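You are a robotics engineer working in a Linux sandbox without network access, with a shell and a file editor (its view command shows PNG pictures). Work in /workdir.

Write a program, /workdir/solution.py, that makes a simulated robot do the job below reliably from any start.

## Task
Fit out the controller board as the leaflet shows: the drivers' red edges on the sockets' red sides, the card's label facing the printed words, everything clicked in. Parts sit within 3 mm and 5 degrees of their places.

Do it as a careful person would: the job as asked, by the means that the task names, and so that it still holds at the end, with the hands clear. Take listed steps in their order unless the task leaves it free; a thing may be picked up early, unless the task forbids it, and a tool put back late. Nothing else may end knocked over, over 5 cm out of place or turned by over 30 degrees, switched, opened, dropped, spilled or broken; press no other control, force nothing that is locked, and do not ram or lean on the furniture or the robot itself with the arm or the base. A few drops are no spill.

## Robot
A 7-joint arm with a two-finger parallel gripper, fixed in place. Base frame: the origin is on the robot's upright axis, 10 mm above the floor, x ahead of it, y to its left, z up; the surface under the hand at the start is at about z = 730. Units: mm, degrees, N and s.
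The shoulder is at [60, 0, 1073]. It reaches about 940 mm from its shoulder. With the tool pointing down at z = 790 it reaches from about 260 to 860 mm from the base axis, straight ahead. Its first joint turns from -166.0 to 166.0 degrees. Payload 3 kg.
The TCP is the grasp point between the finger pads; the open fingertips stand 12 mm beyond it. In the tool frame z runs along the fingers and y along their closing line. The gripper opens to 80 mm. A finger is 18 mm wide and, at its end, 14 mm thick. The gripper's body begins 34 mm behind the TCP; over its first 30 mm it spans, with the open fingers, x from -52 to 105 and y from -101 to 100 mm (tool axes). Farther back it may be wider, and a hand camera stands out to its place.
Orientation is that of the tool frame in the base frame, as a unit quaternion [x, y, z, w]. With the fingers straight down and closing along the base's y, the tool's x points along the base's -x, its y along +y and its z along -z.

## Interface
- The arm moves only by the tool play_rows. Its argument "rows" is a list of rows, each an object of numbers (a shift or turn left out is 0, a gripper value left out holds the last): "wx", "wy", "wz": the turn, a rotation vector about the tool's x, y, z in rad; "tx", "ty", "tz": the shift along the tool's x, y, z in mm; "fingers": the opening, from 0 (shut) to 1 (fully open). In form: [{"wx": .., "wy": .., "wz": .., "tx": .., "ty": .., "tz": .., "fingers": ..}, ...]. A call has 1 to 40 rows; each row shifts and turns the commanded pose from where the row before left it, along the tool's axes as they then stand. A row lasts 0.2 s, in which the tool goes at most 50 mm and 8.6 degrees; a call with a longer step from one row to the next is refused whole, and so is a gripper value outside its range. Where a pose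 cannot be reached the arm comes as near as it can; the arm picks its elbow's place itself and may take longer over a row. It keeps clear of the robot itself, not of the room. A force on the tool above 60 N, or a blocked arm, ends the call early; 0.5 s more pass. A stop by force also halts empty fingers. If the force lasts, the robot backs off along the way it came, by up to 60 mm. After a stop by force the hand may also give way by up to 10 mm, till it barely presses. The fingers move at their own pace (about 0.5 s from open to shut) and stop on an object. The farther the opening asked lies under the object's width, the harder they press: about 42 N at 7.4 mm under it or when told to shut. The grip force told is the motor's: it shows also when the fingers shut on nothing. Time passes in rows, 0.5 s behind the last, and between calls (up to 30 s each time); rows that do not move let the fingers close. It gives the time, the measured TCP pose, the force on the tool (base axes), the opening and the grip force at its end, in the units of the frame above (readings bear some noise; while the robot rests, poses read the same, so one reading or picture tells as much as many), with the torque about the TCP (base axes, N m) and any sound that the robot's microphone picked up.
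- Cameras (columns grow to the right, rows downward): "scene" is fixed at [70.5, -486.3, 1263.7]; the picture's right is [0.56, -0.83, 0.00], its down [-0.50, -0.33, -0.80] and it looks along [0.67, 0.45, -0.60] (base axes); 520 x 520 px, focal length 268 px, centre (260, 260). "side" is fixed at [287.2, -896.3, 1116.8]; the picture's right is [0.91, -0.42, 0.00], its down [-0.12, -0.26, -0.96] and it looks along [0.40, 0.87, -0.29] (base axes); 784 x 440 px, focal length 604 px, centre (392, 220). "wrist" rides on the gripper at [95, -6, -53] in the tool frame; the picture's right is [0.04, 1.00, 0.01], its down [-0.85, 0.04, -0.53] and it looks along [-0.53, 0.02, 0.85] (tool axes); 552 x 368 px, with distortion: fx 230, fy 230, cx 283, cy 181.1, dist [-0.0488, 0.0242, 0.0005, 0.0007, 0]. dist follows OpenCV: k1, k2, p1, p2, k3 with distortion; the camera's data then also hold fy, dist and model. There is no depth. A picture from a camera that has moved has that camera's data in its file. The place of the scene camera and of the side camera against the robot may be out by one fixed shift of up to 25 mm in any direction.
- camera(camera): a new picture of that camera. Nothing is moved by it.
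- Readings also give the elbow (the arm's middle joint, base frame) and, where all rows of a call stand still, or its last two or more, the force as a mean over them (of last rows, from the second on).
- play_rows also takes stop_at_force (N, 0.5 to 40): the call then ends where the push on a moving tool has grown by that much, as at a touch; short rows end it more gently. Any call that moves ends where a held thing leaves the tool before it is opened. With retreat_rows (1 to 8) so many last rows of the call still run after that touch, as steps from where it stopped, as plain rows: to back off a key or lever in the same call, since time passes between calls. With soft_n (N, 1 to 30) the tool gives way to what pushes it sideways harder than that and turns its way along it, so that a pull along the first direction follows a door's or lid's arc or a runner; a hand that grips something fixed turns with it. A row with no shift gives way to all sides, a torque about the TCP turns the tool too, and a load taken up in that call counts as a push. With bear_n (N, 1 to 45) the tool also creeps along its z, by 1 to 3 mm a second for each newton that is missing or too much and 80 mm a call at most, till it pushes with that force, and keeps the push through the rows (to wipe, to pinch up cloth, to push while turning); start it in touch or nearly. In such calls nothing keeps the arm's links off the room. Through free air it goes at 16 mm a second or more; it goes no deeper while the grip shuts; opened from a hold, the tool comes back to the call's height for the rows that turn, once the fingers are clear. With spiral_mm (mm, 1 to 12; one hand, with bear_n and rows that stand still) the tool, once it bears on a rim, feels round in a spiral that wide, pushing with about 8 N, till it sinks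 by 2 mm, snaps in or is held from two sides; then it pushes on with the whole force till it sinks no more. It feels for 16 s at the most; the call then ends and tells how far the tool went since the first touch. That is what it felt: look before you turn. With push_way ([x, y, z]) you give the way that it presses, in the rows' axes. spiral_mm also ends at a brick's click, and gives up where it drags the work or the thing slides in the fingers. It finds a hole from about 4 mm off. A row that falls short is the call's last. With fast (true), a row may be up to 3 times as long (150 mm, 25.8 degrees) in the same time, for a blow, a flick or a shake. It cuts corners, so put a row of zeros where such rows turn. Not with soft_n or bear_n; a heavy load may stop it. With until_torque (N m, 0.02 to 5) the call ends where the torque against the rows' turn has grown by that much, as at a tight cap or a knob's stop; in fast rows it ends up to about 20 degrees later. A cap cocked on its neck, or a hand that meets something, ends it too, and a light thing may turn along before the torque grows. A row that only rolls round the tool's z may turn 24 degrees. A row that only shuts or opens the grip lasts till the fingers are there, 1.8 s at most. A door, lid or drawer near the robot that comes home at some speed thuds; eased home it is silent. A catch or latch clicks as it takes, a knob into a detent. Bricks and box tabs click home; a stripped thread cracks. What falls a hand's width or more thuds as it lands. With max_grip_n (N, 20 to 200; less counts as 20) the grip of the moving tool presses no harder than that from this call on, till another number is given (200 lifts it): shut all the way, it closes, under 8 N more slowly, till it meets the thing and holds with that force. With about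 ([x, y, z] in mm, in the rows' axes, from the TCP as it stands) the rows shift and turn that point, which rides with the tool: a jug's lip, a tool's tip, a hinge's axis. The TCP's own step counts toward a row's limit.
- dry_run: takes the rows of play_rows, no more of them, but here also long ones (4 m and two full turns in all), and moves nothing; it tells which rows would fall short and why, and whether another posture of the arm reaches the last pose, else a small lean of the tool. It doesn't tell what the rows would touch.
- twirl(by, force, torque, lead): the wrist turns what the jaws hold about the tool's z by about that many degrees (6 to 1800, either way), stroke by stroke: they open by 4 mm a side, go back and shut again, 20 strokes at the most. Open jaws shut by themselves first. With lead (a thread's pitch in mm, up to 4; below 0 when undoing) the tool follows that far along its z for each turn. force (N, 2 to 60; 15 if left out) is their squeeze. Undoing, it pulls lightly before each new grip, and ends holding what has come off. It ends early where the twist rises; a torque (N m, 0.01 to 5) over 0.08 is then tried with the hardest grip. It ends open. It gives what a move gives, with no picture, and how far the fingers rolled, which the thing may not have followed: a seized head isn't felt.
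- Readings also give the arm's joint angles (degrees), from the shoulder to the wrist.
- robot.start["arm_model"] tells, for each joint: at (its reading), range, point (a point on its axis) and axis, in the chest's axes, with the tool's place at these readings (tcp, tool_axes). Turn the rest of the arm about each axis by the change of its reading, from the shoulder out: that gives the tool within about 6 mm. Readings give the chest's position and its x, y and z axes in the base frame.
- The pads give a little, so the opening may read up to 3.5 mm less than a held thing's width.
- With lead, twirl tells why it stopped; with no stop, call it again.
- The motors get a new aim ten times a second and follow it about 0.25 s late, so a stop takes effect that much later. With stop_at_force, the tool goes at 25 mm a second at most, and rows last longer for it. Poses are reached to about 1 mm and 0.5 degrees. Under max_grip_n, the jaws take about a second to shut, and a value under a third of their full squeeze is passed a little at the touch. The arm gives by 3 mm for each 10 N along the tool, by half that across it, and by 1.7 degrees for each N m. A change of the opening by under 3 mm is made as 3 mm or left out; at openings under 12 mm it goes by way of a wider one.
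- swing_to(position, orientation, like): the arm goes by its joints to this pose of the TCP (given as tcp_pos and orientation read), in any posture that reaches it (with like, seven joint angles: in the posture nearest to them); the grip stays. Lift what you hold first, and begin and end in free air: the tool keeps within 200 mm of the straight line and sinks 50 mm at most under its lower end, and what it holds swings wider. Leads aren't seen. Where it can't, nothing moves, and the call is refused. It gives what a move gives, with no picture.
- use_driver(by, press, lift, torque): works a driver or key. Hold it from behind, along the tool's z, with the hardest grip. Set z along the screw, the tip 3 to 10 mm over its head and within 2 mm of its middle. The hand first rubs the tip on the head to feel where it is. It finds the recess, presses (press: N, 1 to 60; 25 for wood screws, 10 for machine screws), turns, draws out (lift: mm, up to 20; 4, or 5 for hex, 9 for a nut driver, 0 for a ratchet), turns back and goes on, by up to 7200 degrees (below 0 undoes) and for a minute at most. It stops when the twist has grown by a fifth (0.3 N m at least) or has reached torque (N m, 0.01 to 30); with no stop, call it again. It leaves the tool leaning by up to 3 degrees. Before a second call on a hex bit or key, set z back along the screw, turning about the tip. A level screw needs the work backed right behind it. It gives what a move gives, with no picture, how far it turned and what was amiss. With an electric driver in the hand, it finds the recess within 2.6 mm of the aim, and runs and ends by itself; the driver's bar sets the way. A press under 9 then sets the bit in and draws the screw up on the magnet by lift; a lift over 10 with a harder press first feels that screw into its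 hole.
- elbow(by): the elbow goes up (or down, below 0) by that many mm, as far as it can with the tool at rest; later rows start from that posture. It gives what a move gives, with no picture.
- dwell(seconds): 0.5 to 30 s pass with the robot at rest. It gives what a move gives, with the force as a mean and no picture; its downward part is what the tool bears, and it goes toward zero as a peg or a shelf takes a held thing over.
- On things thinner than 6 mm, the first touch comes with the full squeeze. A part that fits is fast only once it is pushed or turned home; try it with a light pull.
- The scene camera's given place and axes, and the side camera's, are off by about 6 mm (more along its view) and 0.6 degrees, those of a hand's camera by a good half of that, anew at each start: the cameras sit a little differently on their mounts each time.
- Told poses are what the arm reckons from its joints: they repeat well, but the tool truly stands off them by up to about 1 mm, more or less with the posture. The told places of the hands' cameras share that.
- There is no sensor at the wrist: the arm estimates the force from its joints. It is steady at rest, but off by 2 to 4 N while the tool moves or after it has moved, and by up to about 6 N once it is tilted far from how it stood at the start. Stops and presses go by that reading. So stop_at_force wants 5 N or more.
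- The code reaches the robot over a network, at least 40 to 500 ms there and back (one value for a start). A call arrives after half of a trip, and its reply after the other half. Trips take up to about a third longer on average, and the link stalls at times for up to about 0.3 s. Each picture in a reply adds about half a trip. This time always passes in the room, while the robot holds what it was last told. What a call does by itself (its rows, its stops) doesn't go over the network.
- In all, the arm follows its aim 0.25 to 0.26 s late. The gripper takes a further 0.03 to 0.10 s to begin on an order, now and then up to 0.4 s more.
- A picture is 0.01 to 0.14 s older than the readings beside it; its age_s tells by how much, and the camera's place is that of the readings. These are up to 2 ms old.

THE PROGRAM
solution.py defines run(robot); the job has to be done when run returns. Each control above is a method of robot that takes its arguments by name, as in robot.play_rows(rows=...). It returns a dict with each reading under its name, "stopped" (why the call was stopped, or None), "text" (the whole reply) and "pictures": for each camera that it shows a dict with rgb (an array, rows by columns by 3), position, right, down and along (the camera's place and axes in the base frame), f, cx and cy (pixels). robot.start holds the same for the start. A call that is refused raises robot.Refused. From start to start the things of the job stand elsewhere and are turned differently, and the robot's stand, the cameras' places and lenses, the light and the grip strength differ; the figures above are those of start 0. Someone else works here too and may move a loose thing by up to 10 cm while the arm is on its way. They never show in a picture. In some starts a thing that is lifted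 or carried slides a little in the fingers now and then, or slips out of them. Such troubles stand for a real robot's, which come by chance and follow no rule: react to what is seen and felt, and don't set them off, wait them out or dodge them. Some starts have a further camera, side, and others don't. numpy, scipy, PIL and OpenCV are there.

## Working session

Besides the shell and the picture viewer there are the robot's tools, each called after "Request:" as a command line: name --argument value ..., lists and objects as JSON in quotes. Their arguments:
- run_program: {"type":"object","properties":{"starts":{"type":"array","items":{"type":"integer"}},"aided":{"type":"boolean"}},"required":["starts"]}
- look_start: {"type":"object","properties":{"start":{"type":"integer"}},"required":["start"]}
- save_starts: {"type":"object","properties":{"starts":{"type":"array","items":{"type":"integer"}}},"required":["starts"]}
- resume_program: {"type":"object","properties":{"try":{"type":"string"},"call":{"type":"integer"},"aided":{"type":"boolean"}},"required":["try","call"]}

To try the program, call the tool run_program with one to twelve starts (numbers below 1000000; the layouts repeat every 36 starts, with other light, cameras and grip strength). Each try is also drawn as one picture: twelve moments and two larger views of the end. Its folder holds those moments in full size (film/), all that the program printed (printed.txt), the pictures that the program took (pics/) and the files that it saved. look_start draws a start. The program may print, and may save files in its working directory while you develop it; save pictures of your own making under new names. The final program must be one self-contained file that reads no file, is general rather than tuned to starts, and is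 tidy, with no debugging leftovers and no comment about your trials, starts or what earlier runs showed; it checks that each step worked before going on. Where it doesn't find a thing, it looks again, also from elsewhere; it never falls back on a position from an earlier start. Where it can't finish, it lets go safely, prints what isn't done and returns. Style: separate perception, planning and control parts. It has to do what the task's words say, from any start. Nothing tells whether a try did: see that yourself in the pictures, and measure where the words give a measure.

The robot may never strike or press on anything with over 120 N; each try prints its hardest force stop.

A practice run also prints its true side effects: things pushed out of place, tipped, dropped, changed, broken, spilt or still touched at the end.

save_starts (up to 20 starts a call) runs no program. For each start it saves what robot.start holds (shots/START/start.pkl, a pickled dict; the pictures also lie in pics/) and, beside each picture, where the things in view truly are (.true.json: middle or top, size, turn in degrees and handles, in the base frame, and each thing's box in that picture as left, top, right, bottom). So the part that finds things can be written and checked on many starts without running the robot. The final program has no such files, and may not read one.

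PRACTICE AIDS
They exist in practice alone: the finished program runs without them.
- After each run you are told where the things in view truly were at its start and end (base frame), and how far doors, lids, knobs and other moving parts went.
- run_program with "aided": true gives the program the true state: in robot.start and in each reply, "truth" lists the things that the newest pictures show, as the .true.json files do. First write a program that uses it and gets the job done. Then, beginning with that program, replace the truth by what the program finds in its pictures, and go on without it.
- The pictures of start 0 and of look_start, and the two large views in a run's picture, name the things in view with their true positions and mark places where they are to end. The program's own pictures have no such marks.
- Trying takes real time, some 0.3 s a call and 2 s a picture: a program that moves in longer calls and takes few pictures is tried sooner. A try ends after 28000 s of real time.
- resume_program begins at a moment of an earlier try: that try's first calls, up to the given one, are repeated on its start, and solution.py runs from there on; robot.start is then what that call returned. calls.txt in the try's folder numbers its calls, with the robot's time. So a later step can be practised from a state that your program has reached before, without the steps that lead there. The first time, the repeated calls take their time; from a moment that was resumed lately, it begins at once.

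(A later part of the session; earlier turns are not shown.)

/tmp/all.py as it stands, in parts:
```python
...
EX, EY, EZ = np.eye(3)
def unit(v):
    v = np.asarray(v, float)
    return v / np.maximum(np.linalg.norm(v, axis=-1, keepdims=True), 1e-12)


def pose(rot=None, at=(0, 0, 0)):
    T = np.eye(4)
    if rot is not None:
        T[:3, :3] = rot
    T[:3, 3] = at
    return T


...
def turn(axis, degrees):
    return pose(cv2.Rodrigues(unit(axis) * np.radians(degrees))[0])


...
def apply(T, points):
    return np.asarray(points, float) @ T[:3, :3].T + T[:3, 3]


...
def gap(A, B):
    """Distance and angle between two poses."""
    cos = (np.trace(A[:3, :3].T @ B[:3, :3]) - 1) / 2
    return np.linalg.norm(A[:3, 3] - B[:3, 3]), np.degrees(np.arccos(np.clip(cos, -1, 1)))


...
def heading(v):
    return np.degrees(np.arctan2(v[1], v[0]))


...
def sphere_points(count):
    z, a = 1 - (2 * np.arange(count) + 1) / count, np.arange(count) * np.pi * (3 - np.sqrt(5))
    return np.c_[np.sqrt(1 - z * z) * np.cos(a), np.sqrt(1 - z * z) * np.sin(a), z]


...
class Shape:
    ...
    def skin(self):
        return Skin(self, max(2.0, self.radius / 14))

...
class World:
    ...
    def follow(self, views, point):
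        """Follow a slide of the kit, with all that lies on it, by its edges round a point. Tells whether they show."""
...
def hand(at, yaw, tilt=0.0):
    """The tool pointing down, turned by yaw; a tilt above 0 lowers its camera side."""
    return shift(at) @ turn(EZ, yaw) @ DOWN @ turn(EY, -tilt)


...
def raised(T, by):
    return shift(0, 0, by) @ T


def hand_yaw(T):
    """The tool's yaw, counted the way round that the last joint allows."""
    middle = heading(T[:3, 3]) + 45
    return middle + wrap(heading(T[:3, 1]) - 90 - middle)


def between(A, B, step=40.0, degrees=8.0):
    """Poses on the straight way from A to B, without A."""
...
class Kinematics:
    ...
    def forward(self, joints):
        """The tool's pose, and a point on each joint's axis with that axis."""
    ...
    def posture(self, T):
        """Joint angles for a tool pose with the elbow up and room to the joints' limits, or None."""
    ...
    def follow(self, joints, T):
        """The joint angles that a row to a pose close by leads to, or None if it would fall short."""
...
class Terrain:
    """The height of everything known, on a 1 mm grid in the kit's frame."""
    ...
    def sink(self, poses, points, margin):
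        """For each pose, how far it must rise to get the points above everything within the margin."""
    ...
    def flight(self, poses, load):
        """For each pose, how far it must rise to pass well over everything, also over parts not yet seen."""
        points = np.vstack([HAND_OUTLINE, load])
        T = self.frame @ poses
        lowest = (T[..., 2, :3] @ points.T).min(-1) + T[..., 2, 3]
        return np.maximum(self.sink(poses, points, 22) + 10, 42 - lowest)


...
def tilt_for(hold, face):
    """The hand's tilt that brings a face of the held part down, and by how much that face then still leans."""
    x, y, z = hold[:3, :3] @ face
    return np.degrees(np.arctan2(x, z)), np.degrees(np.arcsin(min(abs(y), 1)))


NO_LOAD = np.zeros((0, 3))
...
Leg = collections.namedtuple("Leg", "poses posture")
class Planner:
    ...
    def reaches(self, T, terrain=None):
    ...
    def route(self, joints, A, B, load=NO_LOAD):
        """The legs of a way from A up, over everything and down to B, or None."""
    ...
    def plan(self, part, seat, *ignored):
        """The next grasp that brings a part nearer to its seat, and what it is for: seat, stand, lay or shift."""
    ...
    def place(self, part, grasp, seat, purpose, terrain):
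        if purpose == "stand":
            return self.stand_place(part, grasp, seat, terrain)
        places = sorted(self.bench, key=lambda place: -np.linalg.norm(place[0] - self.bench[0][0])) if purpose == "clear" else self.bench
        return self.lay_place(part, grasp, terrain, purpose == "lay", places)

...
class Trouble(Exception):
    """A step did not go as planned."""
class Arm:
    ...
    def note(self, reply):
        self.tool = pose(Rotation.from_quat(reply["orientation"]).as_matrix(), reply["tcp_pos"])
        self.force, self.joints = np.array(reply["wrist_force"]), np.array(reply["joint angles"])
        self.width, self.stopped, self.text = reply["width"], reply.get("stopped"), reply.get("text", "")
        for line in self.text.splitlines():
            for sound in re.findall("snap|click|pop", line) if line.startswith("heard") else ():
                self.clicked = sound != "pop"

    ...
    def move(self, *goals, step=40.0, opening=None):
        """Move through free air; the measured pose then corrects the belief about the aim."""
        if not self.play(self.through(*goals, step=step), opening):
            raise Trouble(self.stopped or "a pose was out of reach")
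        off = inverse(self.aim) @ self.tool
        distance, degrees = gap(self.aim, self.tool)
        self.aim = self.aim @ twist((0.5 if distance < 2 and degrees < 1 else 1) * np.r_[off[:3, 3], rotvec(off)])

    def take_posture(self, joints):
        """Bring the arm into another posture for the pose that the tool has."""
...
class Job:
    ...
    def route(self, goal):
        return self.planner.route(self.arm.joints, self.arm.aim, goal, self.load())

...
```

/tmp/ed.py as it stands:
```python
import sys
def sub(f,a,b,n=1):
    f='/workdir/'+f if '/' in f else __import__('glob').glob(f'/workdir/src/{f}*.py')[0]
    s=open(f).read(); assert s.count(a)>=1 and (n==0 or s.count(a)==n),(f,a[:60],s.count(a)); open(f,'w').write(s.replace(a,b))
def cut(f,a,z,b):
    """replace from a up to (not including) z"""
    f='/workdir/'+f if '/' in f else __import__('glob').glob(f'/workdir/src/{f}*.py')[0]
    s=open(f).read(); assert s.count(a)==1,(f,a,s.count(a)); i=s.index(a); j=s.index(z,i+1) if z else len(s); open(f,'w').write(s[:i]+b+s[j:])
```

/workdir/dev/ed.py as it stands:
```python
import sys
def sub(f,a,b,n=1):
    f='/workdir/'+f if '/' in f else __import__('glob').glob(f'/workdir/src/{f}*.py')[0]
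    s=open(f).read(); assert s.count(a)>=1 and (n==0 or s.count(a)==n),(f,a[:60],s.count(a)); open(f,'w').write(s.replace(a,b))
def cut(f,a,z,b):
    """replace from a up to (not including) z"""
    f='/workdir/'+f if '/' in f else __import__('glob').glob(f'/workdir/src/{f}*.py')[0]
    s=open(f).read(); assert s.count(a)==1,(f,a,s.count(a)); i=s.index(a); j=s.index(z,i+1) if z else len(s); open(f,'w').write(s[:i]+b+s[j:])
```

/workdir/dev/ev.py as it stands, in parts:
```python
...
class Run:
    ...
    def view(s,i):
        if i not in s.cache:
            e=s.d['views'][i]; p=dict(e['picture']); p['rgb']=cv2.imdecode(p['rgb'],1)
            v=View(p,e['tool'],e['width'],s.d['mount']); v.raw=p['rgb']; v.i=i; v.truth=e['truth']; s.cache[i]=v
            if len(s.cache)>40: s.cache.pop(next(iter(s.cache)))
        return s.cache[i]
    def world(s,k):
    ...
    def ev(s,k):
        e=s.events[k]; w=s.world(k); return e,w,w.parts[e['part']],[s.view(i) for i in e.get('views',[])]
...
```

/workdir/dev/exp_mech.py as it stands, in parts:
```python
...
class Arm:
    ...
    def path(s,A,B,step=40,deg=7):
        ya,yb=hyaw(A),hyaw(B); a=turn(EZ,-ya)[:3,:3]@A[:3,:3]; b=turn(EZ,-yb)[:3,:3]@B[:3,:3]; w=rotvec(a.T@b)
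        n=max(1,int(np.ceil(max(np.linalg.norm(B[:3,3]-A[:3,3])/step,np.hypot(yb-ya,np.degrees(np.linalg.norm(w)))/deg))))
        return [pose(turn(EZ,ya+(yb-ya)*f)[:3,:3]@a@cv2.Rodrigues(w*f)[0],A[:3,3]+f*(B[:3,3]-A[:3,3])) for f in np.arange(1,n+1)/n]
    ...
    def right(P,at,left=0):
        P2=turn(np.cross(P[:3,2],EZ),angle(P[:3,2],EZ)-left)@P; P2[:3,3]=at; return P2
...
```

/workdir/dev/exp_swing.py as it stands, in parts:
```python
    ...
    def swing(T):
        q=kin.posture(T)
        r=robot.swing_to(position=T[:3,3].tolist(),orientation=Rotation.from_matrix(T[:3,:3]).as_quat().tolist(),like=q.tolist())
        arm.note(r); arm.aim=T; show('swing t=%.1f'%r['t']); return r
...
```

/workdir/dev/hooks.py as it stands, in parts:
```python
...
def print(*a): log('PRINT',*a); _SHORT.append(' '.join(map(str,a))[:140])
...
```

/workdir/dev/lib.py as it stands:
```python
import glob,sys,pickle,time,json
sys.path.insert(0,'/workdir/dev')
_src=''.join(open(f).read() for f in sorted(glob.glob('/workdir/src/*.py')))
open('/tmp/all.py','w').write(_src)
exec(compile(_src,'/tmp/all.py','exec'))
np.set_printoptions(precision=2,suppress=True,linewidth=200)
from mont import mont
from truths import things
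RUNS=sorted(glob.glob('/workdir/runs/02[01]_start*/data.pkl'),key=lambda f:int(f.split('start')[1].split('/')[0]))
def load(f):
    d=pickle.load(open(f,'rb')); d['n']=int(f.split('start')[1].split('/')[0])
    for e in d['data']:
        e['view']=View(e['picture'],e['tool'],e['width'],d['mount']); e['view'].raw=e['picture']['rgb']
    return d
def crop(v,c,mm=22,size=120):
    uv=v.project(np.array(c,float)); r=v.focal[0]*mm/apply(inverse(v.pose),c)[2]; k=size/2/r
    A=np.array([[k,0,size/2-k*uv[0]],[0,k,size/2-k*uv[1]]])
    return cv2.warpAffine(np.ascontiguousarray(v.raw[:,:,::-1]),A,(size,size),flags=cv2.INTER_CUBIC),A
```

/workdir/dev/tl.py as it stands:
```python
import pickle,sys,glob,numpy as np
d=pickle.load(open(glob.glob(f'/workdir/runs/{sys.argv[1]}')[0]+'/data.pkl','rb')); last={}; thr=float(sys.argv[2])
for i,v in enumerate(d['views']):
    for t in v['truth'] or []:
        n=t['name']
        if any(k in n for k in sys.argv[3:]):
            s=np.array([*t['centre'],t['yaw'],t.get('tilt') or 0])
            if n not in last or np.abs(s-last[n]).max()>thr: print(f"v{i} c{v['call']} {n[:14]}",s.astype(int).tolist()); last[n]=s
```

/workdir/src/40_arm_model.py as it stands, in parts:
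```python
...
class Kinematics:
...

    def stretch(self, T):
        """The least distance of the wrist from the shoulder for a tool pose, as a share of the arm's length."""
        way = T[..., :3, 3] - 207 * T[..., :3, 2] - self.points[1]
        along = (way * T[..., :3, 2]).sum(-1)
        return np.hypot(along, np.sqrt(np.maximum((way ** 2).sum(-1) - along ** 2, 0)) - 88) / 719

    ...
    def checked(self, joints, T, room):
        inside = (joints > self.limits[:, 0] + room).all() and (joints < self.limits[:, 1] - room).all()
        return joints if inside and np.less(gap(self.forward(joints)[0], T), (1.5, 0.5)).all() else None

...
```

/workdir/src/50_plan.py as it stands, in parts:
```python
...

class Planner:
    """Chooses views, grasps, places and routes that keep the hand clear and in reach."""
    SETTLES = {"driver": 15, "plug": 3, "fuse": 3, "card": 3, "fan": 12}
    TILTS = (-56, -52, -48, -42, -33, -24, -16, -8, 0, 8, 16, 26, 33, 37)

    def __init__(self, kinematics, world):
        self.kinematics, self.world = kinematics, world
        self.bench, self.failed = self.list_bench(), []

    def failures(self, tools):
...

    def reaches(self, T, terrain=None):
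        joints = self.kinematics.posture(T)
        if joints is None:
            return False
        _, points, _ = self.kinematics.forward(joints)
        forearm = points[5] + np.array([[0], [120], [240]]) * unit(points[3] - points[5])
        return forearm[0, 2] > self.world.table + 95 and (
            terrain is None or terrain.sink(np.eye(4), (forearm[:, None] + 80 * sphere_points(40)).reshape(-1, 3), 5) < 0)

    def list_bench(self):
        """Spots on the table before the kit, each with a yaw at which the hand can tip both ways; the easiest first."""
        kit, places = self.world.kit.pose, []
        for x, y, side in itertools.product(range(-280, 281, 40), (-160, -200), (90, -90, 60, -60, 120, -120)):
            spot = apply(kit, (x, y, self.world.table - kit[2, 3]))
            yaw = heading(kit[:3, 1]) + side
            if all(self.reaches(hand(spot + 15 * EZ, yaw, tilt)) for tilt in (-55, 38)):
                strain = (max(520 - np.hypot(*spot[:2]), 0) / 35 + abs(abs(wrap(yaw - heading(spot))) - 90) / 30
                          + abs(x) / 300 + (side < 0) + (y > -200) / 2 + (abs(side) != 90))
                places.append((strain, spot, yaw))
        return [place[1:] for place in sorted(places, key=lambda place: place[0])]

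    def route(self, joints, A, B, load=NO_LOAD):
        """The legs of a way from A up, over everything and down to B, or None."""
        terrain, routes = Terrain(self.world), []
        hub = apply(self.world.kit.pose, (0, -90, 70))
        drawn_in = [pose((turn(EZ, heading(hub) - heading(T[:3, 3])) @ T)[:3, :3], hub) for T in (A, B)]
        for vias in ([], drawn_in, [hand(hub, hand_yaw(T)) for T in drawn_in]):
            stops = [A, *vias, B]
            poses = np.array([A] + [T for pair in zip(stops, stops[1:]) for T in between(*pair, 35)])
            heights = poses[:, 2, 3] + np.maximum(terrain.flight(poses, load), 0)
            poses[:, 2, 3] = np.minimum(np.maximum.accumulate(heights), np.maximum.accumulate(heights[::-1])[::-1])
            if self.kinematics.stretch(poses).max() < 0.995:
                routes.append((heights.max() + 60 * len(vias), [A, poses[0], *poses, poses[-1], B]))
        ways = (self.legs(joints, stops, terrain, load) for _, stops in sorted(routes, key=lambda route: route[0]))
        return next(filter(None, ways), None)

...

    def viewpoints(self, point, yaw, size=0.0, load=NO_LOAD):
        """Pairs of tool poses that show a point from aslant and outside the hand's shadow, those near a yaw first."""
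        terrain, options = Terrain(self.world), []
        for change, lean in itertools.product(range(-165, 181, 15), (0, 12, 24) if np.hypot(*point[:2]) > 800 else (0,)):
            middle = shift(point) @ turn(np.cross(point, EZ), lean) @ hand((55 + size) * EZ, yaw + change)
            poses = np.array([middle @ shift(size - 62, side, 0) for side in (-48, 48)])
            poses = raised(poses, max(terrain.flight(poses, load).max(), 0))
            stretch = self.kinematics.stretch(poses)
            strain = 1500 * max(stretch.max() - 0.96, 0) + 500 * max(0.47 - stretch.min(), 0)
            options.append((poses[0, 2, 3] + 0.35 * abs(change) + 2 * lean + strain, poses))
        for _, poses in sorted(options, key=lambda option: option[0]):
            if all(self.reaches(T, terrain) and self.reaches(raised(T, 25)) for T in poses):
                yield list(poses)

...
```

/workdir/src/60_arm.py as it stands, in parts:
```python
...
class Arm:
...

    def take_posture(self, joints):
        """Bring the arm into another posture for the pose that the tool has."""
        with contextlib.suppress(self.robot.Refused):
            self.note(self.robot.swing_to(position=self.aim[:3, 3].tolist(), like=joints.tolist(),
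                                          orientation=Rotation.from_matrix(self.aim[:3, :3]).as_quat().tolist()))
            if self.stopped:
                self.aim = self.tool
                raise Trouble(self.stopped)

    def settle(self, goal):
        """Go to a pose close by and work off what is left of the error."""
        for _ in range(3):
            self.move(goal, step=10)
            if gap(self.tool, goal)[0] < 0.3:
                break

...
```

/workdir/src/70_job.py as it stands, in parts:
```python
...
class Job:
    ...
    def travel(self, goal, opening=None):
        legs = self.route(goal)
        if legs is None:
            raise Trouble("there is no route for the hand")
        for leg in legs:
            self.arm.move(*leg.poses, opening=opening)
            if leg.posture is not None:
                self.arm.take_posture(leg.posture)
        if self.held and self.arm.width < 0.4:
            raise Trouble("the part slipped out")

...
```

```bash
cd /workdir/dev && cat > /tmp/e.py <<'E'
from ed import *
sub('40','''    def stretch(self, T):''','''    def forearm(self, joints):
        """Points that enclose the forearm with room to spare; its end bulges to one side."""
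        _, points, axes = self.forward(joints)
        centres = points[5] + np.dot([(0, 0), (0, 70), (120, 0), (120, 55), (240, 0)], [unit(points[3] - points[5]), axes[5]])
        return (centres[:, None] + 80 * sphere_points(60)).reshape(-1, 3)

    def room(self, joints):
        """How far the joints are from their ends at least."""
        return min((joints - self.limits[:, 0]).min(), (self.limits[:, 1] - joints).min())

    def stretch(self, T):''')
sub('40','''        inside = (joints > self.limits[:, 0] + room).all() and (joints < self.limits[:, 1] - room).all()
        return joints if inside and np.less''','''        return joints if self.room(joints) > room and np.less''')
cut('50','''    def reaches(self, T, terrain=None):''','''    def list_bench''','''    def reaches(self, T, terrain=None):
        """Whether the arm reaches a pose with its forearm clear of the table, or of all the terrain."""
        joints = self.kinematics.posture(T)
        if joints is None:
            return False
        forearm = self.kinematics.forearm(joints)
        return terrain.sink(np.eye(4), forearm, 5) < 0 if terrain else forearm[:, 2].min() > self.world.table

''')
cut('50','''    def route(self, joints, A, B''','''    def viewpoints''','''    def route(self, joints, A, B, load=NO_LOAD):
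        """The legs of a way from A up, over everything and down to B, or None."""
        router = Router(self.kinematics, Terrain(self.world), load)
        hub = apply(self.world.kit.pose, (0, -90, 70))
        by_rows = (router.by_rows(joints, stops) for stops in router.lines(A, B, hub))
        by_joints = (router.by_joints(joints, A, B, *lifts) for lifts in sorted(itertools.product((0, 40, 90, 150), repeat=2), key=sum))
        return next(filter(None, itertools.chain(by_rows, by_joints)), None)

''')
sub('50','''class Planner:
''','''class Router:
    """Works out ways for the hand and its load over a terrain."""

    def __init__(self, kinematics, terrain, load):
        self.kinematics, self.terrain, self.load = kinematics, terrain, load

    def rise(self, poses):
        return np.maximum(self.terrain.flight(poses, self.load), 0)

    def lines(self, A, B, hub):
        """Chains of poses from A to B, straight or by way of a hub; the lowest first."""
        found = []
        drawn_in = [pose((turn(EZ, heading(hub) - heading(T[:3, 3])) @ T)[:3, :3], hub) for T in (A, B)]
        for vias in ([], drawn_in, [hand(hub, hand_yaw(T)) for T in drawn_in]):
            stops = [A, *vias, B]
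            poses = np.array([A] + [T for pair in zip(stops, stops[1:]) for T in between(*pair, 35)])
            heights = poses[:, 2, 3] + self.rise(poses)
            poses[:, 2, 3] = np.minimum(np.maximum.accumulate(heights), np.maximum.accumulate(heights[::-1])[::-1])
            if self.kinematics.stretch(poses).max() < 0.995:
                found.append((heights.max() + 60 * len(vias), [A, poses[0], *poses, poses[-1], B]))
        return [stops for _, stops in sorted(found, key=lambda line: line[0])]

    def clear(self, joints):
        return joints is not None and self.terrain.sink(np.eye(4), self.kinematics.forearm(joints), 5) < 12

    def may_swing(self, start, end):
        """Whether the hand and the forearm stay clear while the joints go from one posture to another."""
        if start is None or end is None:
            return False
        postures = np.linspace(start, end, 16)
        poses = np.array([self.kinematics.forward(joints)[0] for joints in postures])
        return self.rise(poses).max() < 4 and all(map(self.clear, postures))

    def by_rows(self, joints, stops):
        """The legs along a chain of poses, cut where a drifted posture can be set right. None if the arm can't follow."""
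        kinematics, legs, poses = self.kinematics, [], []
        for T in (T for pair in zip(stops, stops[1:]) for T in between(*pair)):
            joints = kinematics.follow(joints, T)
            if not self.clear(joints):
                return None
            poses.append(T)
            for lift in (0, 30, 80) if abs(joints[2]) > 38 or joints[5] < 10 or kinematics.room(joints) < 14 else ():
                drifted, fresh = kinematics.follow(joints, raised(T, lift)), kinematics.posture(raised(T, lift))
                if drifted is None or fresh is None or np.abs(fresh - drifted).max() < 18 or self.rise(T) > 1:
                    break
                if self.may_swing(drifted, fresh):
                    legs.append(Leg([*poses, raised(T, lift)], fresh))
                    joints, poses = fresh, [T]
                    break
        lower = kinematics.follow(joints, raised(stops[-1], -25))
        return [*legs, Leg(poses, None)] if self.clear(lower) and kinematics.room(lower) > 6 else None

    def by_joints(self, joints, A, B, lift_a, lift_b):
        """The legs of a way up from A, by the joints to above B and down, or None."""
        over_a, over_b = raised(A, self.rise(A) + lift_a), raised(B, self.rise(B) + lift_b)
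        start = self.kinematics.follow(joints, over_a) if gap(A, over_a)[0] > 1 else joints
        end = self.kinematics.posture(over_b)
        if not self.may_swing(start, end) or not self.clear(self.kinematics.follow(end, B)):
            return None
        postures = np.linspace(start, end, 2 + int(np.abs(end - start).max() / 50))[1:]
        return [Leg([over_a], None), *(Leg([], posture) for posture in postures), Leg([over_b, B], None)]


class Planner:
''')
cut('60','''    def take_posture(self, joints):''','''    def settle''','''    def swing(self, goal, joints):
        """Go by the joints to a pose, in a given posture."""
        with contextlib.suppress(self.robot.Refused):
            self.note(self.robot.swing_to(position=goal[:3, 3].tolist(), like=joints.tolist(),
                                          orientation=Rotation.from_matrix(goal[:3, :3]).as_quat().tolist()))
            self.aim = self.tool if self.stopped else goal
        if self.stopped or max(gap(self.aim, goal)) > 5:
            raise Trouble(self.stopped or "the arm would not swing")

''')
sub('70','''            self.arm.move(*leg.poses, opening=opening)
            if leg.posture is not None:
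                self.arm.take_posture(leg.posture)
''','''            if leg.poses:
                self.arm.move(*leg.poses, opening=opening)
            if leg.posture is not None:
                self.arm.swing(self.kinematics.forward(leg.posture)[0], leg.posture)
''')
E
PYTHONPATH=. python /tmp/e.py; cat > /tmp/a.py <<'E'
from ev import *
def tilt(T): return np.degrees(np.arctan2(-T[2,0],-T[2,2]))
def show(L): print(L and [(len(l.poses),None if l.posture is None else l.posture.astype(int).tolist()) for l in L])
r=Run('033_start33'); kin=Kinematics(r.d['start'])
e,w,part,_=r.ev(101); P=Planner(kin,w); seat=w.seats[e['seat']]; print(len(P.bench))
g,why=P.plan(part,seat); part.pose=None; terrain=Terrain(w); pl=P.place(part,g,seat,why,terrain)
A=r.view(127).tool; q=kin.posture(A); load=apply(g.hold,part.shape.skin.points[::5]); t=time.time()
show(P.route(q,A,raised(pl.tool,14),load)); print(time.time()-t,pl.tool[:3,3],tilt(pl.tool))
r=Run('033_start27'); kin=Kinematics(r.d['start']); e,w,part,_=r.ev(55); P=Planner(kin,w)
for q in ([-19,73,-39,63,80,35,118.],[-13,74,-51,66,88,42,118.],[-10,72,-55,68,89,46,119.]):
    q=np.array(q); A=kin.forward(q)[0]; print(A[:3,3]); show(P.route(q,A,r.view(70).tool))
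for name,ks in (('033_start28',(16,32,35,71,115)),('033_start30',(64,67)),('033_start24',(16,)),('033_start25',(16,))):
  r=Run(name); kin=Kinematics(r.d['start']); P=None
  for k in ks:
    while r.events[k]['what']!='plan': k+=1
    e,w,part,_=r.ev(k); P=P or Planner(kin,w); seat=w.seats[e['seat']]
    g,why=P.plan(part,seat); part.pose=None; pl=P.place(part,g,seat,why,Terrain(w))
    print(name,k,why,'grasp tilt %.0f upright %.0f place tilt %.0f'%(tilt(g.tool),tilt_for(g.hold,-EZ)[0],tilt(pl.tool)),g.width,'scale',w.scale)
E
./py /tmp/a.py; W=150 ./lg 033_start28 177 216 | grep -v swing;  W=150 ./lg 033_start30 366 386 | grep -v swing; W=150 ./lg 033_start24 60 85 | grep -v swing
```

```text
72
[(16, [-32, 17, -6, 142, -43, 11, -99]), (4, [-37, 11, -4, 142, -87, 18, -57]), (7, None)]
0.3151428699493408 [ 380.12 -345.8   769.12] -61.92210797061611
[ 678.78 -566.33  801.27]
None
[ 673.55 -569.44  832.71]
None
[ 683.38 -558.38  866.64]
[(1, None), (0, [-15, 68, -47, 66, 76, 49, 75]), (0, [-20, 65, -39, 65, 63, 53, 32]), (0, [-25, 62, -31, 63, 50, 56, -10]), (0, [-30, 59, -23, 62, 38, 60, -53]), (0, [-36, 56, -15, 61, 25, 64, -97]), (0, [-41, 53, -7, 59, 12, 67, -140]), (0, [-46, 50, 0, 58, 0, 71, -183]), (2, None)]
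033_start28 16 stand grasp tilt -56 upright 48 place tilt 33 14.708735389893489 scale 0.9676799598614138
033_start28 32 stand grasp tilt -56 upright 48 place tilt 33 19.6439031851867 scale 0.9676799598614138
033_start28 35 stand grasp tilt -56 upright 48 place tilt 33 19.6439031851867 scale 0.9676799598614138
033_start28 71 stand grasp tilt -56 upright 48 place tilt 33 19.6439031851867 scale 0.9676799598614138
033_start28 115 stand grasp tilt -56 upright 48 place tilt 33 19.6439031851867 scale 0.9676799598614138
033_start30 64 stand grasp tilt -56 upright 48 place tilt 33 19.723157518630856 scale 0.9715841142182687
033_start30 67 stand grasp tilt -56 upright 48 place tilt 33 19.723157518630856 scale 0.9715841142182687
033_start24 16 seat grasp tilt -0 upright 0 place tilt -0 13.920929730522857 scale 0.9943521236087756
033_start25 16 seat grasp tilt -0 upright 0 place tilt -0 13.559668102123593 scale 0.9685477215802567
[497 723s] plan driver ev 81 stand tilt -56 yaw 140 m 0.53 bite 0.64 w 19.6 open 32.7 0.3s
[503 736s] creep 0.1 xy [0.5 0.4] tilt -56 F [-2.2 1. -2. ]
[504 737s] grip 18.7
[507 740s] hold driver ev 82 v [90] SLID [ 0. 0. -2.] T [-0.8 0.3 0.8] tilt 104 flip 0.18 0.09
[510 744s] creep 1.0 xy [-0.3 0.5] tilt -50 F [-0.8 0. -0.3]
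[516 752s] search driver ev 83 v [91, 92] at [ -3.5 -159.6 -1.6] tilt 104 m 1.89 c 0.54 p 0.72 e 0.90 rest T [-0.7 0.2 0.7] tilt 104
[516 752s] plan driver ev 84 stand tilt -56 yaw 134 m 0.53 bite 0.63 w 19.6 open 32.7 0.4s
[522 762s] creep 0.2 xy [ 0.4 -0.1] tilt -56 F [ 0.4 0.8 -2. ]
[523 763s] grip 18.7
[526 765s] hold driver ev 85 v [93] SLID [ 0. 0. -2.] T [-1.2 0. 0.7] tilt 104 flip 0.17 0.10
[529 770s] creep 0.8 xy [-0.3 -0.1] tilt -50 F [-1.6 -0.4 -0.4]
[535 778s] search driver ev 86 v [94, 95] at [ -3.1 -159.6 -1.2] tilt 104 m 1.86 c 0.52 p 0.72 e 0.88 rest T [-0.4 0.9 1. ] tilt 104
[535 778s] plan driver ev 87 stand tilt -56 yaw 134 m 0.55 bite 0.66 w 19.6 open 32.8 0.3s
[541 787s] creep -0.2 xy [ 0.3 -0.1] tilt -56 F [-0.8 1.2 -1.6]
[542 788s] grip 18.7
[545 791s] hold driver ev 88 v [96] SLID [ 0. 0. -2.] T [-1.6 0.3 1.1] tilt 104 flip 0.17 0.09
[548 795s] creep 1.3 xy [-0.3 0.2] tilt -50 F [-2.5 0.3 1.3]
[554 803s] search driver ev 89 v [97, 98] at [ -3.3 -159.2 -1.6] tilt 104 m 1.88 c 0.53 p 0.72 e 0.89 rest T [-0.2 0.3 0.7] tilt 104
[554 803s] plan driver ev 90 stand tilt -56 yaw 133 m 0.53 bite 0.63 w 19.6 open 32.7 0.3s
[560 813s] creep -0.1 xy [ 0.2 -0.7] tilt -56 F [ 0.4 0.8 -1.3]
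[561 814s] grip 18.7
[564 816s] hold driver ev 91 v [99] SLID [ 0. 0. -2.] T [-1.1 0.6 0. ] tilt 104 flip 0.17 0.09
[567 821s] creep 0.8 xy [ 0.4 -0.1] tilt -50 F [ 0.1 -1.6 1.4]
[573 829s] search driver ev 92 v [100, 101] at [ -2.5 -159.2 -1.3] tilt 104 m 1.85 c 0.52 p 0.71 e 0.88 rest T [-0.7 0.8 1. ] tilt 104
[573 829s] plan driver ev 93 stand tilt -56 yaw 134 m 0.55 bite 0.65 w 19.6 open 32.8 0.5s
[579 838s] creep -0.0 xy [0.2 0.1] tilt -56 F [-0.2 -2. -1.5]
[580 839s] grip 18.7
[583 842s] hold driver ev 94 v [102] SLID [-1. 0. -2.] T [-1.6 -0.4 0.9] tilt 104 flip 0.17 0.09
[586 846s] creep 0.7 xy [0.2 0.2] tilt -50 F [-0.1 0.5 -1.8]
[592 854s] search driver ev 95 v [103, 104] at [ -2.5 -159.1 -1.4] tilt 104 m 1.91 c 0.55 p 0.72 e 0.90 rest T [-0.7 0.8 0.9] tilt 104
[592 854s] plan driver ev 96 stand tilt -56 yaw 133 m 0.54 bite 0.65 w 19.6 open 32.7 0.3s
[596 862s] creep -0.4 xy [-0.1 -0.7] tilt -56 F [-0.6 -0.7 -2.2]
[597 863s] grip 18.7
[600 866s] hold driver ev 97 v [105] SLID [ 0. 0. -2.] T [-1.6 -0.2 1.3] tilt 104 flip 0.17 0.09
[604 871s] creep 2.4 xy [0.1 0.2] tilt -50 F [-1.3 0.4 -2.6]
[610 879s] search driver ev 98 v [106, 107] at [ -3.8 -159.5 -1.5] tilt 104 m 1.89 c 0.53 p 0.72 e 0.90 rest T [-0.8 0.5 0.8] tilt 104
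[610 879s] plan driver ev 99 stand tilt -56 yaw 134 m 0.53 bite 0.64 w 19.6 open 32.8 0.4s
[616 889s] creep -0.0 xy [ 0.5 -0.5] tilt -56 F [-1.1 -0.8 -1.6]
[617 890s] grip 18.7
[620 892s] hold driver ev 100 v [108] SLID [ 0. 0. -2.] T [-1.7 0.3 1.2] tilt 104 flip 0.18 0.09
[1003 1483s] play_rows ['stopped in row 3: the held thing left the tool; the commanded pose is now the measured one'] F [-5.3, 1.4, 1.2] w 0.0 q [ -12
[1003 1483s] lower -0.1 xy [-0.2 0.3] tilt 40 F [-5.3 1.4 1.2]
[1009 1490s] creep 6.0 xy [-0.4 -1.4] tilt 40 F [-2.2 4.2 -0.3]
[1016 1496s] creep 7.4 xy [ 0.4 -0.5] tilt 40 F [-1.9 1.1 1.1]
[1024 1503s] creep 5.6 xy [-0.1 -0. ] tilt 40 F [-2.1 2. 0.6]
[1030 1508s] creep 7.4 xy [0.3 0.1] tilt 40 F [-1.5 3.7 -3.2]
[1037 1515s] creep 6.9 xy [-0.1 0.9] tilt 40 F [-1.2 1.5 -0.4]
[1044 1521s] creep 7.7 xy [-0.3 -0.3] tilt 40 F [-2.4 2.2 1.1]
[1052 1528s] creep 4.3 xy [ 0.1 -0.7] tilt 40 F [-2.3 2.7 -0.1]
[1053 1529s] PRINT the yellow fuse: the part did not go into its holder; trying again.
[1058 1535s] follow [170, 171] True [-0.4 0.2] 0.13 sc 0.13 sh 0.75
[1058 1535s] search fusey ev 152 v [170, 171] at [146.7 -39.5 10.8] tilt 0 m 1.70 c 0.73 p 0.00 e 0.67 rest T [-1.3 -0.4 0.3] tilt 0
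[1062 1543s] follow [172, 173] True [0.3 0.6] 0.00 sc 0.12 sh 0.68
[1062 1543s] search fusey ev 153 v [172, 173] at [145.4 -39.2 11.3] tilt 0 m 1.77 c 0.85 p 0.00 e 0.68 rest T [-1.5 1.4 0.8] tilt 0
[1062 1543s] plan fusey ev 154 seat tilt 0 yaw 134 m 1.00 bite 1.00 w 4.9 open 15.9 0.0s
[1066 1554s] creep -0.1 xy [-0.2 0. ] tilt 0 F [-2.4 2.2 -0.2]
[1067 1555s] grip 3.8
[1072 1562s] follow [174, 175] True [ 1.8 -3. ] 0.07 sc 0.16 sh 0.62
[1072 1562s] hold fusey ev 155 v [174, 175] SLID [0. 0. 2.] T [-0.9 1.5 1.2] tilt 1 
[1077 1569s] touch r8 F [-0.6, -0.2, 0.0] w 3.8 q [ 23 37 -2 109 2 33 -113]
[1077 1569s] lower 6.4 xy [-0.1 0.3] tilt 0 F [-0.6 -0.2 0. ]
[145 271s] grip 13.3
[150 278s] follow [33, 34] True [-0.8 0.4] 0.18 sc 0.19 sh 0.67
[150 278s] hold driver ev 27 v [33, 34] [0. 0. 0.] T [-0.1 0.3 0.6] tilt 0 flip 0.09 0.12
[154 286s] lower 2.1 xy [-0.1 0.4] tilt 0 F [ 1.5 -0.5 0.4]
[156 290s] press 5 False h 0.8 F [-1.1 0.3 7.9]
[157 291s] play_rows ['heard: snap'] F [-0.6, -0.6, 9.0] w 13.3 q [ 23 44 13 98 -14 38 -94]
[157 291s] press 21 True h 1.0 F [-1.8 0.2 10.8]
[157 291s] press 50 True h 1.0 F [-1.8 0.2 10.8]
[164 300s] follow [35, 36] True [-0.1 0.3] -0.00 sc 0.19 sh 0.70
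[164 300s] refine driver ev 28 v [35, 36] at [-24. 23.8 23.9] tilt 1 m 1.78 c 0.54 p 0.72 e 0.67 free T [0.2 0.1 0.5] tilt 0
[164 300s] off [-0.1 -0. 0.5] 1.0
[164 300s] FIT driver 3
[168 308s] follow [37, 38] True [0.4 2.8] -0.24 sc 0.13 sh 0.74
[168 308s] search driver ev 29 v [37, 38] at [-274.6 28.7 6.3] tilt 104 m 1.80 c 0.56 p 0.73 e 0.77 rest T [ 0.7 0.1 -0.1] tilt 104
[168 308s] plan driver ev 30 lay tilt -0 yaw 182 m 0.99 bite 1.18 w 20.2 open 33.3 0.5s
[174 319s] creep -0.0 xy [ 0.1 -0.3] tilt -0 F [ 1.2 -0.3 -2.6]
[175 320s] grip 19.5
[178 323s] hold driver ev 31 v [39] [0. 0. 0.] T [-0.3 0. -0.5] tilt 104 flip 0.16 0.24
[181 331s] creep 0.7 xy [1. 0.2] tilt 0 F [ 0.7 1. -2. ]
[187 338s] search driver ev 32 v [40, 41] at [ -1.1 -199.9 -2.7] tilt 104 m 1.74 c 0.53 p 0.69 e 0.77 rest T [ 0.6 -0.4 -0.1] tilt 104
[187 338s] plan driver ev 33 stand tilt -56 yaw 139 m 0.50 bite 0.61 w 20.2 open 33.3 0.3s
[193 349s] creep -0.4 xy [0.2 0.1] tilt -56 F [-1. -1.3 -3.1]
[194 350s] grip 19.5
[197 353s] hold driver ev 34 v [42] [0. 0. 0.] T [ 0.3 -0.2 0. ] tilt 104 flip 0.19 0.12
[200 361s] creep 0.1 xy [-0.4 0.2] tilt 33 F [ 4.1 -0.8 0.2]
[206 369s] search driver ev 35 v [43, 44] at [ 2.8 -201.5 2.4] tilt 0 m 1.69 c 0.59 p 0.66 e 0.67 rest T [-0.6 -0.2 -0. ] tilt 0
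```

```bash
cd /workdir/dev; cat > /tmp/a.py <<'E'
from ev import *
import collections,os
for d in sorted(glob.glob('../runs/03[03]_*')):
    r=Run(os.path.basename(d)); out=collections.defaultdict(list)
    for k,e in enumerate(r.events):
        if e['what']!='hold': continue
        w=r.world(k); part=w.parts[e['part']]; v=r.d['views'][e['views'][-1]]
        L=[t for t in v['truth'] or [] if {'fan':'bracket'}.get(part.kind,part.kind) in t['name']]
        if not L: continue
        m=apply(v['tool']@e['hold'],part.shape.middle); t=min(L,key=lambda t:np.linalg.norm(m-t['centre']))
        true=v['tool'][:3,:3].T@(t['centre']-m); s=(e['pose']-e['hold'])[:3,3]
        if s.any() or np.linalg.norm(true[[0,2]])>2.8: out[part.kind,int(round(s[0])),int(round(s[2]))].append(true[[0,2]])
    if out: print(os.path.basename(d),' '.join(f'{k}x{len(v)}:{np.mean(v,0).round(1).tolist()}'.replace(' ','') for k,v in out.items()))
E
./py /tmp/a.py; W=160 ./lg 033_start31 | grep -v -E "swing_to|follow" | sed -n '/FIT driver 3/,/FIT driver 4/p' | cut -c1-165 | head -60
```

```text
030_start12 ('plug',0,0)x1:[-1.6,2.5] ('fan',0,2)x1:[-0.8,2.8] ('fan',0,3)x1:[-1.0,4.5] ('fan',0,4)x1:[-1.8,3.9]
030_start17 ('driver',1,-2)x1:[-0.4,-0.3]
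030_start18 ('card',0,0)x1:[-0.3,3.3]
030_start22 ('driver',0,2)x1:[0.7,0.3]
030_start9 ('fuse',0,5)x1:[0.3,1.0] ('fuse',0,2)x1:[0.9,0.6]
033_start12 ('fuse',0,-2)x1:[-3.6,1.0]
033_start26 ('driver',0,-3)x1:[-3.9,-3.7]
033_start27 ('driver',0,-2)x1:[0.3,-1.5]
033_start28 ('driver',0,-2)x22:[-0.1,1.2] ('driver',-1,-2)x2:[-0.4,1.2] ('driver',1,-3)x1:[-0.8,1.4]
033_start30 ('driver',0,0)x1:[-0.2,3.3] ('driver',0,-2)x19:[-1.1,-0.3] ('driver',0,-3)x3:[-1.4,-0.6] ('driver',1,-3)x1:[-1.4,-0.0] ('fuse',-1,-4)x1:[-2.6,-0.9] ('fuse',0,2)x1:[1.7,1.2] ('plug',0,-3)x1:[-2.2,-0.2]
033_start31 ('card',0,2)x1:[0.6,1.4]
[219 384s] FIT driver 3
[223 390s] search driver ev 38 v [54, 55] at [-244.6 -11.2 7. ] tilt 104 m 1.89 c 0.56 p 0.69 e 0.88 rest T [-0.7 -0.5 -0.2] tilt 104
[223 390s] plan driver ev 39 lay tilt -16 yaw -115 m 0.93 bite 1.03 w 19.6 open 32.7 0.3s
[229 403s] creep -0.5 xy [ 0.1 -0.5] tilt -16 F [ 3.3 0.2 -2.6]
[230 404s] grip 19.0
[233 407s] hold driver ev 40 v [56] [0. 0. 0.] T [-0.1 -0.6 0.2] tilt 104 flip 0.14 0.13
[234 409s] play_rows ['stopped in row 6: the held thing left the tool; the commanded pose is now the measured one'] F [1.8, -0.1, -1.8] w 0.0 q [ -4 19 9 140 34
[234 409s] PRINT driver 3: stopped in row 6: the held thing left the tool; the commanded pose is now the measured one; trying again.
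[239 415s] search driver ev 41 v [57, 58] at [-191.4 -39.3 -3. ] tilt 172 m 0.20 c -0.14 p 0.22 e 0.61 free T [-19.9 -55.6 -10.1] tilt 104
[240 417s] grip 0.0
[240 417s] SEARCH ['driver']
[252 444s] search driver ev 42 v [64, 59, 63] at [-243.7 -13.3 7. ] tilt 104 m 1.57 c 0.39 p 0.56 e 0.80 rest T [-0.2 -0. -0.2] tilt 104
[256 452s] search driver ev 43 v [65, 66] at [-244.4 -13. 7. ] tilt 104 m 1.73 c 0.54 p 0.62 e 0.78 rest T [-0.3 0. -0.1] tilt 104
[256 452s] plan driver ev 44 lay tilt -24 yaw -105 m 0.88 bite 1.06 w 19.6 open 32.7 0.3s
[256 452s] plan driver ev 45 lay tilt -24 yaw -105 m 0.88 bite 1.06 w 19.6 open 32.7 0.3s
[262 464s] creep -0.1 xy [-0.1 -0.6] tilt -24 F [ 1.5 -0.6 -1. ]
[263 465s] grip 19.0
[266 468s] hold driver ev 46 v [67] [0. 0. 0.] T [-0.3 0.1 0.6] tilt 103 flip 0.13 0.10
[269 477s] creep 0.6 xy [-0.8 0.7] tilt -24 F [2.2 0. 0.2]
[275 485s] search driver ev 47 v [68, 69] at [ 154.3 -201.2 -1.4] tilt 104 m 1.81 c 0.52 p 0.65 e 0.87 rest T [-0.3 -0.5 0.5] tilt 104
[275 485s] plan driver ev 48 stand tilt -56 yaw 97 m 0.54 bite 0.64 w 19.6 open 32.7 0.3s
[281 495s] creep 0.1 xy [-0.7 0.4] tilt -56 F [ 1.3 -0.6 -0.2]
[282 496s] grip 18.9
[285 499s] hold driver ev 49 v [70] [0. 0. 0.] T [ 0.2 -0.4 0.4] tilt 104 flip 0.07 0.04
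[289 506s] creep 2.0 xy [ 0.4 -0.6] tilt 33 F [ 2.5 0.3 -2.2]
[295 514s] search driver ev 50 v [71, 72] at [ 165.2 -200.4 2.6] tilt 0 m 1.72 c 0.54 p 0.65 e 0.76 rest T [-0.2 -0.1 0.4] tilt 0
[295 514s] plan driver ev 51 seat tilt -0 yaw 97 m 1.00 bite 1.00 w 13.5 open 24.5 0.0s
[301 523s] creep 0.4 xy [ 0.3 -0.1] tilt -0 F [ 0.1 -0.3 1.5]
[302 524s] grip 12.7
[306 531s] play_rows ['stopped in row 5: the held thing left the tool; the commanded pose is now the measured one'] F [0.3, 0.0, -0.4] w 0.0 q [-26 29 19 120 -1
[306 531s] PRINT driver 3: stopped in row 5: the held thing left the tool; the commanded pose is now the measured one; trying again.
[311 537s] search driver ev 52 v [74, 75] at [-55.2 52.1 -5.6] tilt 149 m -0.31 c -0.01 p 0.24 e 0.00 free T [ 26.9 12.6 -27.7] tilt 0
[312 539s] grip 0.0
[312 539s] SEARCH ['driver']
[325 571s] search driver ev 53 v [80, 77, 76, 81] at [-57.4 -7.9 17.7] tilt 107 m 1.27 c 0.33 p 0.47 e 0.74 free T [ 0.2 -0.3 1.6] tilt 104
[329 579s] search driver ev 54 v [82, 83] at [-57.5 -8.7 16.9] tilt 105 m 1.52 c 0.51 p 0.59 e 0.73 free T [-0.4 -0.2 0.8] tilt 104
[333 587s] search driver ev 55 v [82, 83, 84, 85] at [-57.5 -8.4 16.4] tilt 104 m 1.52 c 0.50 p 0.61 e 0.71 free T [ 0.1 -0.6 0.2] tilt 104
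[333 587s] plan driver ev 56 shift tilt -16 yaw 45 m -0.04 bite 0.29 w 19.6 open 35.7 0.9s
[339 599s] creep 0.7 xy [0.1 0.5] tilt -16 F [ 0.6 0.8 -0.8]
[340 600s] play_rows ['stopped in row 1: the force on the tool passed its limit at 83 N (the readings are from after the stop); the commanded p'] F [-0.2, 1.2, 
[340 600s] grip 8.3
[341 601s] PRINT driver 3: the fingers did not close on the part as planned; trying again.
[346 607s] search driver ev 57 v [86, 87] at [-64.2 -5.1 16.3] tilt 104 m 1.59 c 0.47 p 0.60 e 0.83 free T [-0.2 -0.8 0.2] tilt 104
[350 615s] search driver ev 58 v [86, 87, 88, 89] at [-64.3 -5. 16.2] tilt 104 m 1.54 c 0.46 p 0.59 e 0.79 free T [-0.2 -0.7 0.1] tilt 104
[350 615s] plan driver ev 59 lay tilt -0 yaw 133 m 0.23 bite 0.28 w 19.6 open 28.7 0.3s
[350 615s] plan driver ev 60 lay tilt -0 yaw 133 m 0.23 bite 0.28 w 19.6 open 28.7 0.2s
[356 629s] creep 0.6 xy [-0.1 1. ] tilt -0 F [1.8 1.1 0. ]
[357 630s] grip 18.6
[359 631s] board score 0.134
[361 633s] board score 0.135
[364 635s] hold driver ev 61 v [92] [0. 0. 0.] T [ 0. -0.4 -0.3] tilt 104 flip 0.12 0.12
[367 645s] creep -0.3 xy [ 0.1 -0. ] tilt 0 F [ 0.8 0.5 -0.3]
[373 652s] search driver ev 62 v [93, 94] at [ 154.8 -205.1 -1.7] tilt 104 m 1.94 c 0.63 p 0.70 e 0.86 rest T [-0.1 -0.1 0.1] tilt 104
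[373 652s] plan driver ev 63 stand tilt -56 yaw 96 m 0.51 bite 0.61 w 19.6 open 32.7 0.7s
[379 665s] creep 0.6 xy [0. 0.3] tilt -56 F [ 1.1 0.6 -1.5]
[380 666s] grip 18.9
[383 669s] hold driver ev 64 v [95] [0. 0. 0.] T [-0.2 -0.1 -0. ] tilt 104 flip 0.09 0.07
[386 676s] creep -0.2 xy [-0.6 -0.1] tilt 33 F [ 1.4 0.3 -2.4]
[389 679s] grip 0.0
[389 679s] SEARCH ['card']
```

```bash
cd /workdir/dev; python tl.py 033_start31 3 card | head; W=150 ./lg 033_start31 386 420 | grep -v -E "swing_to" | head -12;  W=150 ./lg 033_start28 860 1145 | grep -v -E "swing_to|follow|press|touch" | sed 's/ F \[.*//' | cut -c1-140; awk 'NR>1{d=$2-p; if(d>12) print $0, d} {p=$2}' ../runs/033_start34/calls.txt | head -20
```

```text
v0 c2 memory card [569, -402, 762, 104, 0]
v86 c344 memory card [557, -406, 748, 104, 90]
v161 c780 memory card [650, -432, 799, -81, 42]
v162 c782 memory card [638, -336, 799, -82, 42]
v163 c797 memory card [581, -390, 762, -83, 0]
v165 c811 memory card [573, -358, 753, -153, 104]
v177 c848 memory card [573, -358, 799, -154, 104]
v178 c855 memory card [405, -315, 739, 7, 90]
v180 c867 memory card [637, -335, 799, -83, 42]
v181 c869 memory card [648, -430, 799, -83, 42]
[956 1589s] search plug2 ev 135 v [197, 198] at [ 0.6 -98.3 2.2] tilt 0 m 1.85 c 0.74 p 0.29 e 0.86 rest T [-0.4 -0.5 0. ] tilt 0
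[956 1589s] plan plug2 ev 136 seat tilt 0 yaw -98 m 1.00 bite 1.00 w 12.1 open 23.1 0.0s
[962 1598s] creep 0.2 xy [0.2 0.3] tilt 0 F [ 1.2 -2.1 -0.2]
[963 1599s] grip 11.8
[968 1609s] follow [199, 200] True [-0.7 0.4] 0.21 sc 0.17 sh 0.66
[968 1609s] hold plug2 ev 137 v [199, 200] [0. 0. 0.] T [-0. -0.3 0.9] tilt 1 
[974 1617s] touch r7 F [0.6, 0.4, 3.2] w 11.8 q [-40 29 19 127 -23 25 -98]
[974 1617s] lower 8.3 xy [0.3 0.1] tilt -0 F [0.6 0.4 3.2]
[975 1619s] press 5 False h 6.6 F [-0.6 0.3 6. ]
[980 1626s] play_rows ['heard: snap'] F [0.2, 1.4, 13.5] w 11.8 q [-40 30 19 127 -24 24 -98]
[980 1626s] press 21 True h 1.4 F [-0.1 1.4 14.5]
[980 1626s] press 50 True h 1.4 F [-0.1 1.4 14.5]
45 122.5 s play_rows 22.3
```

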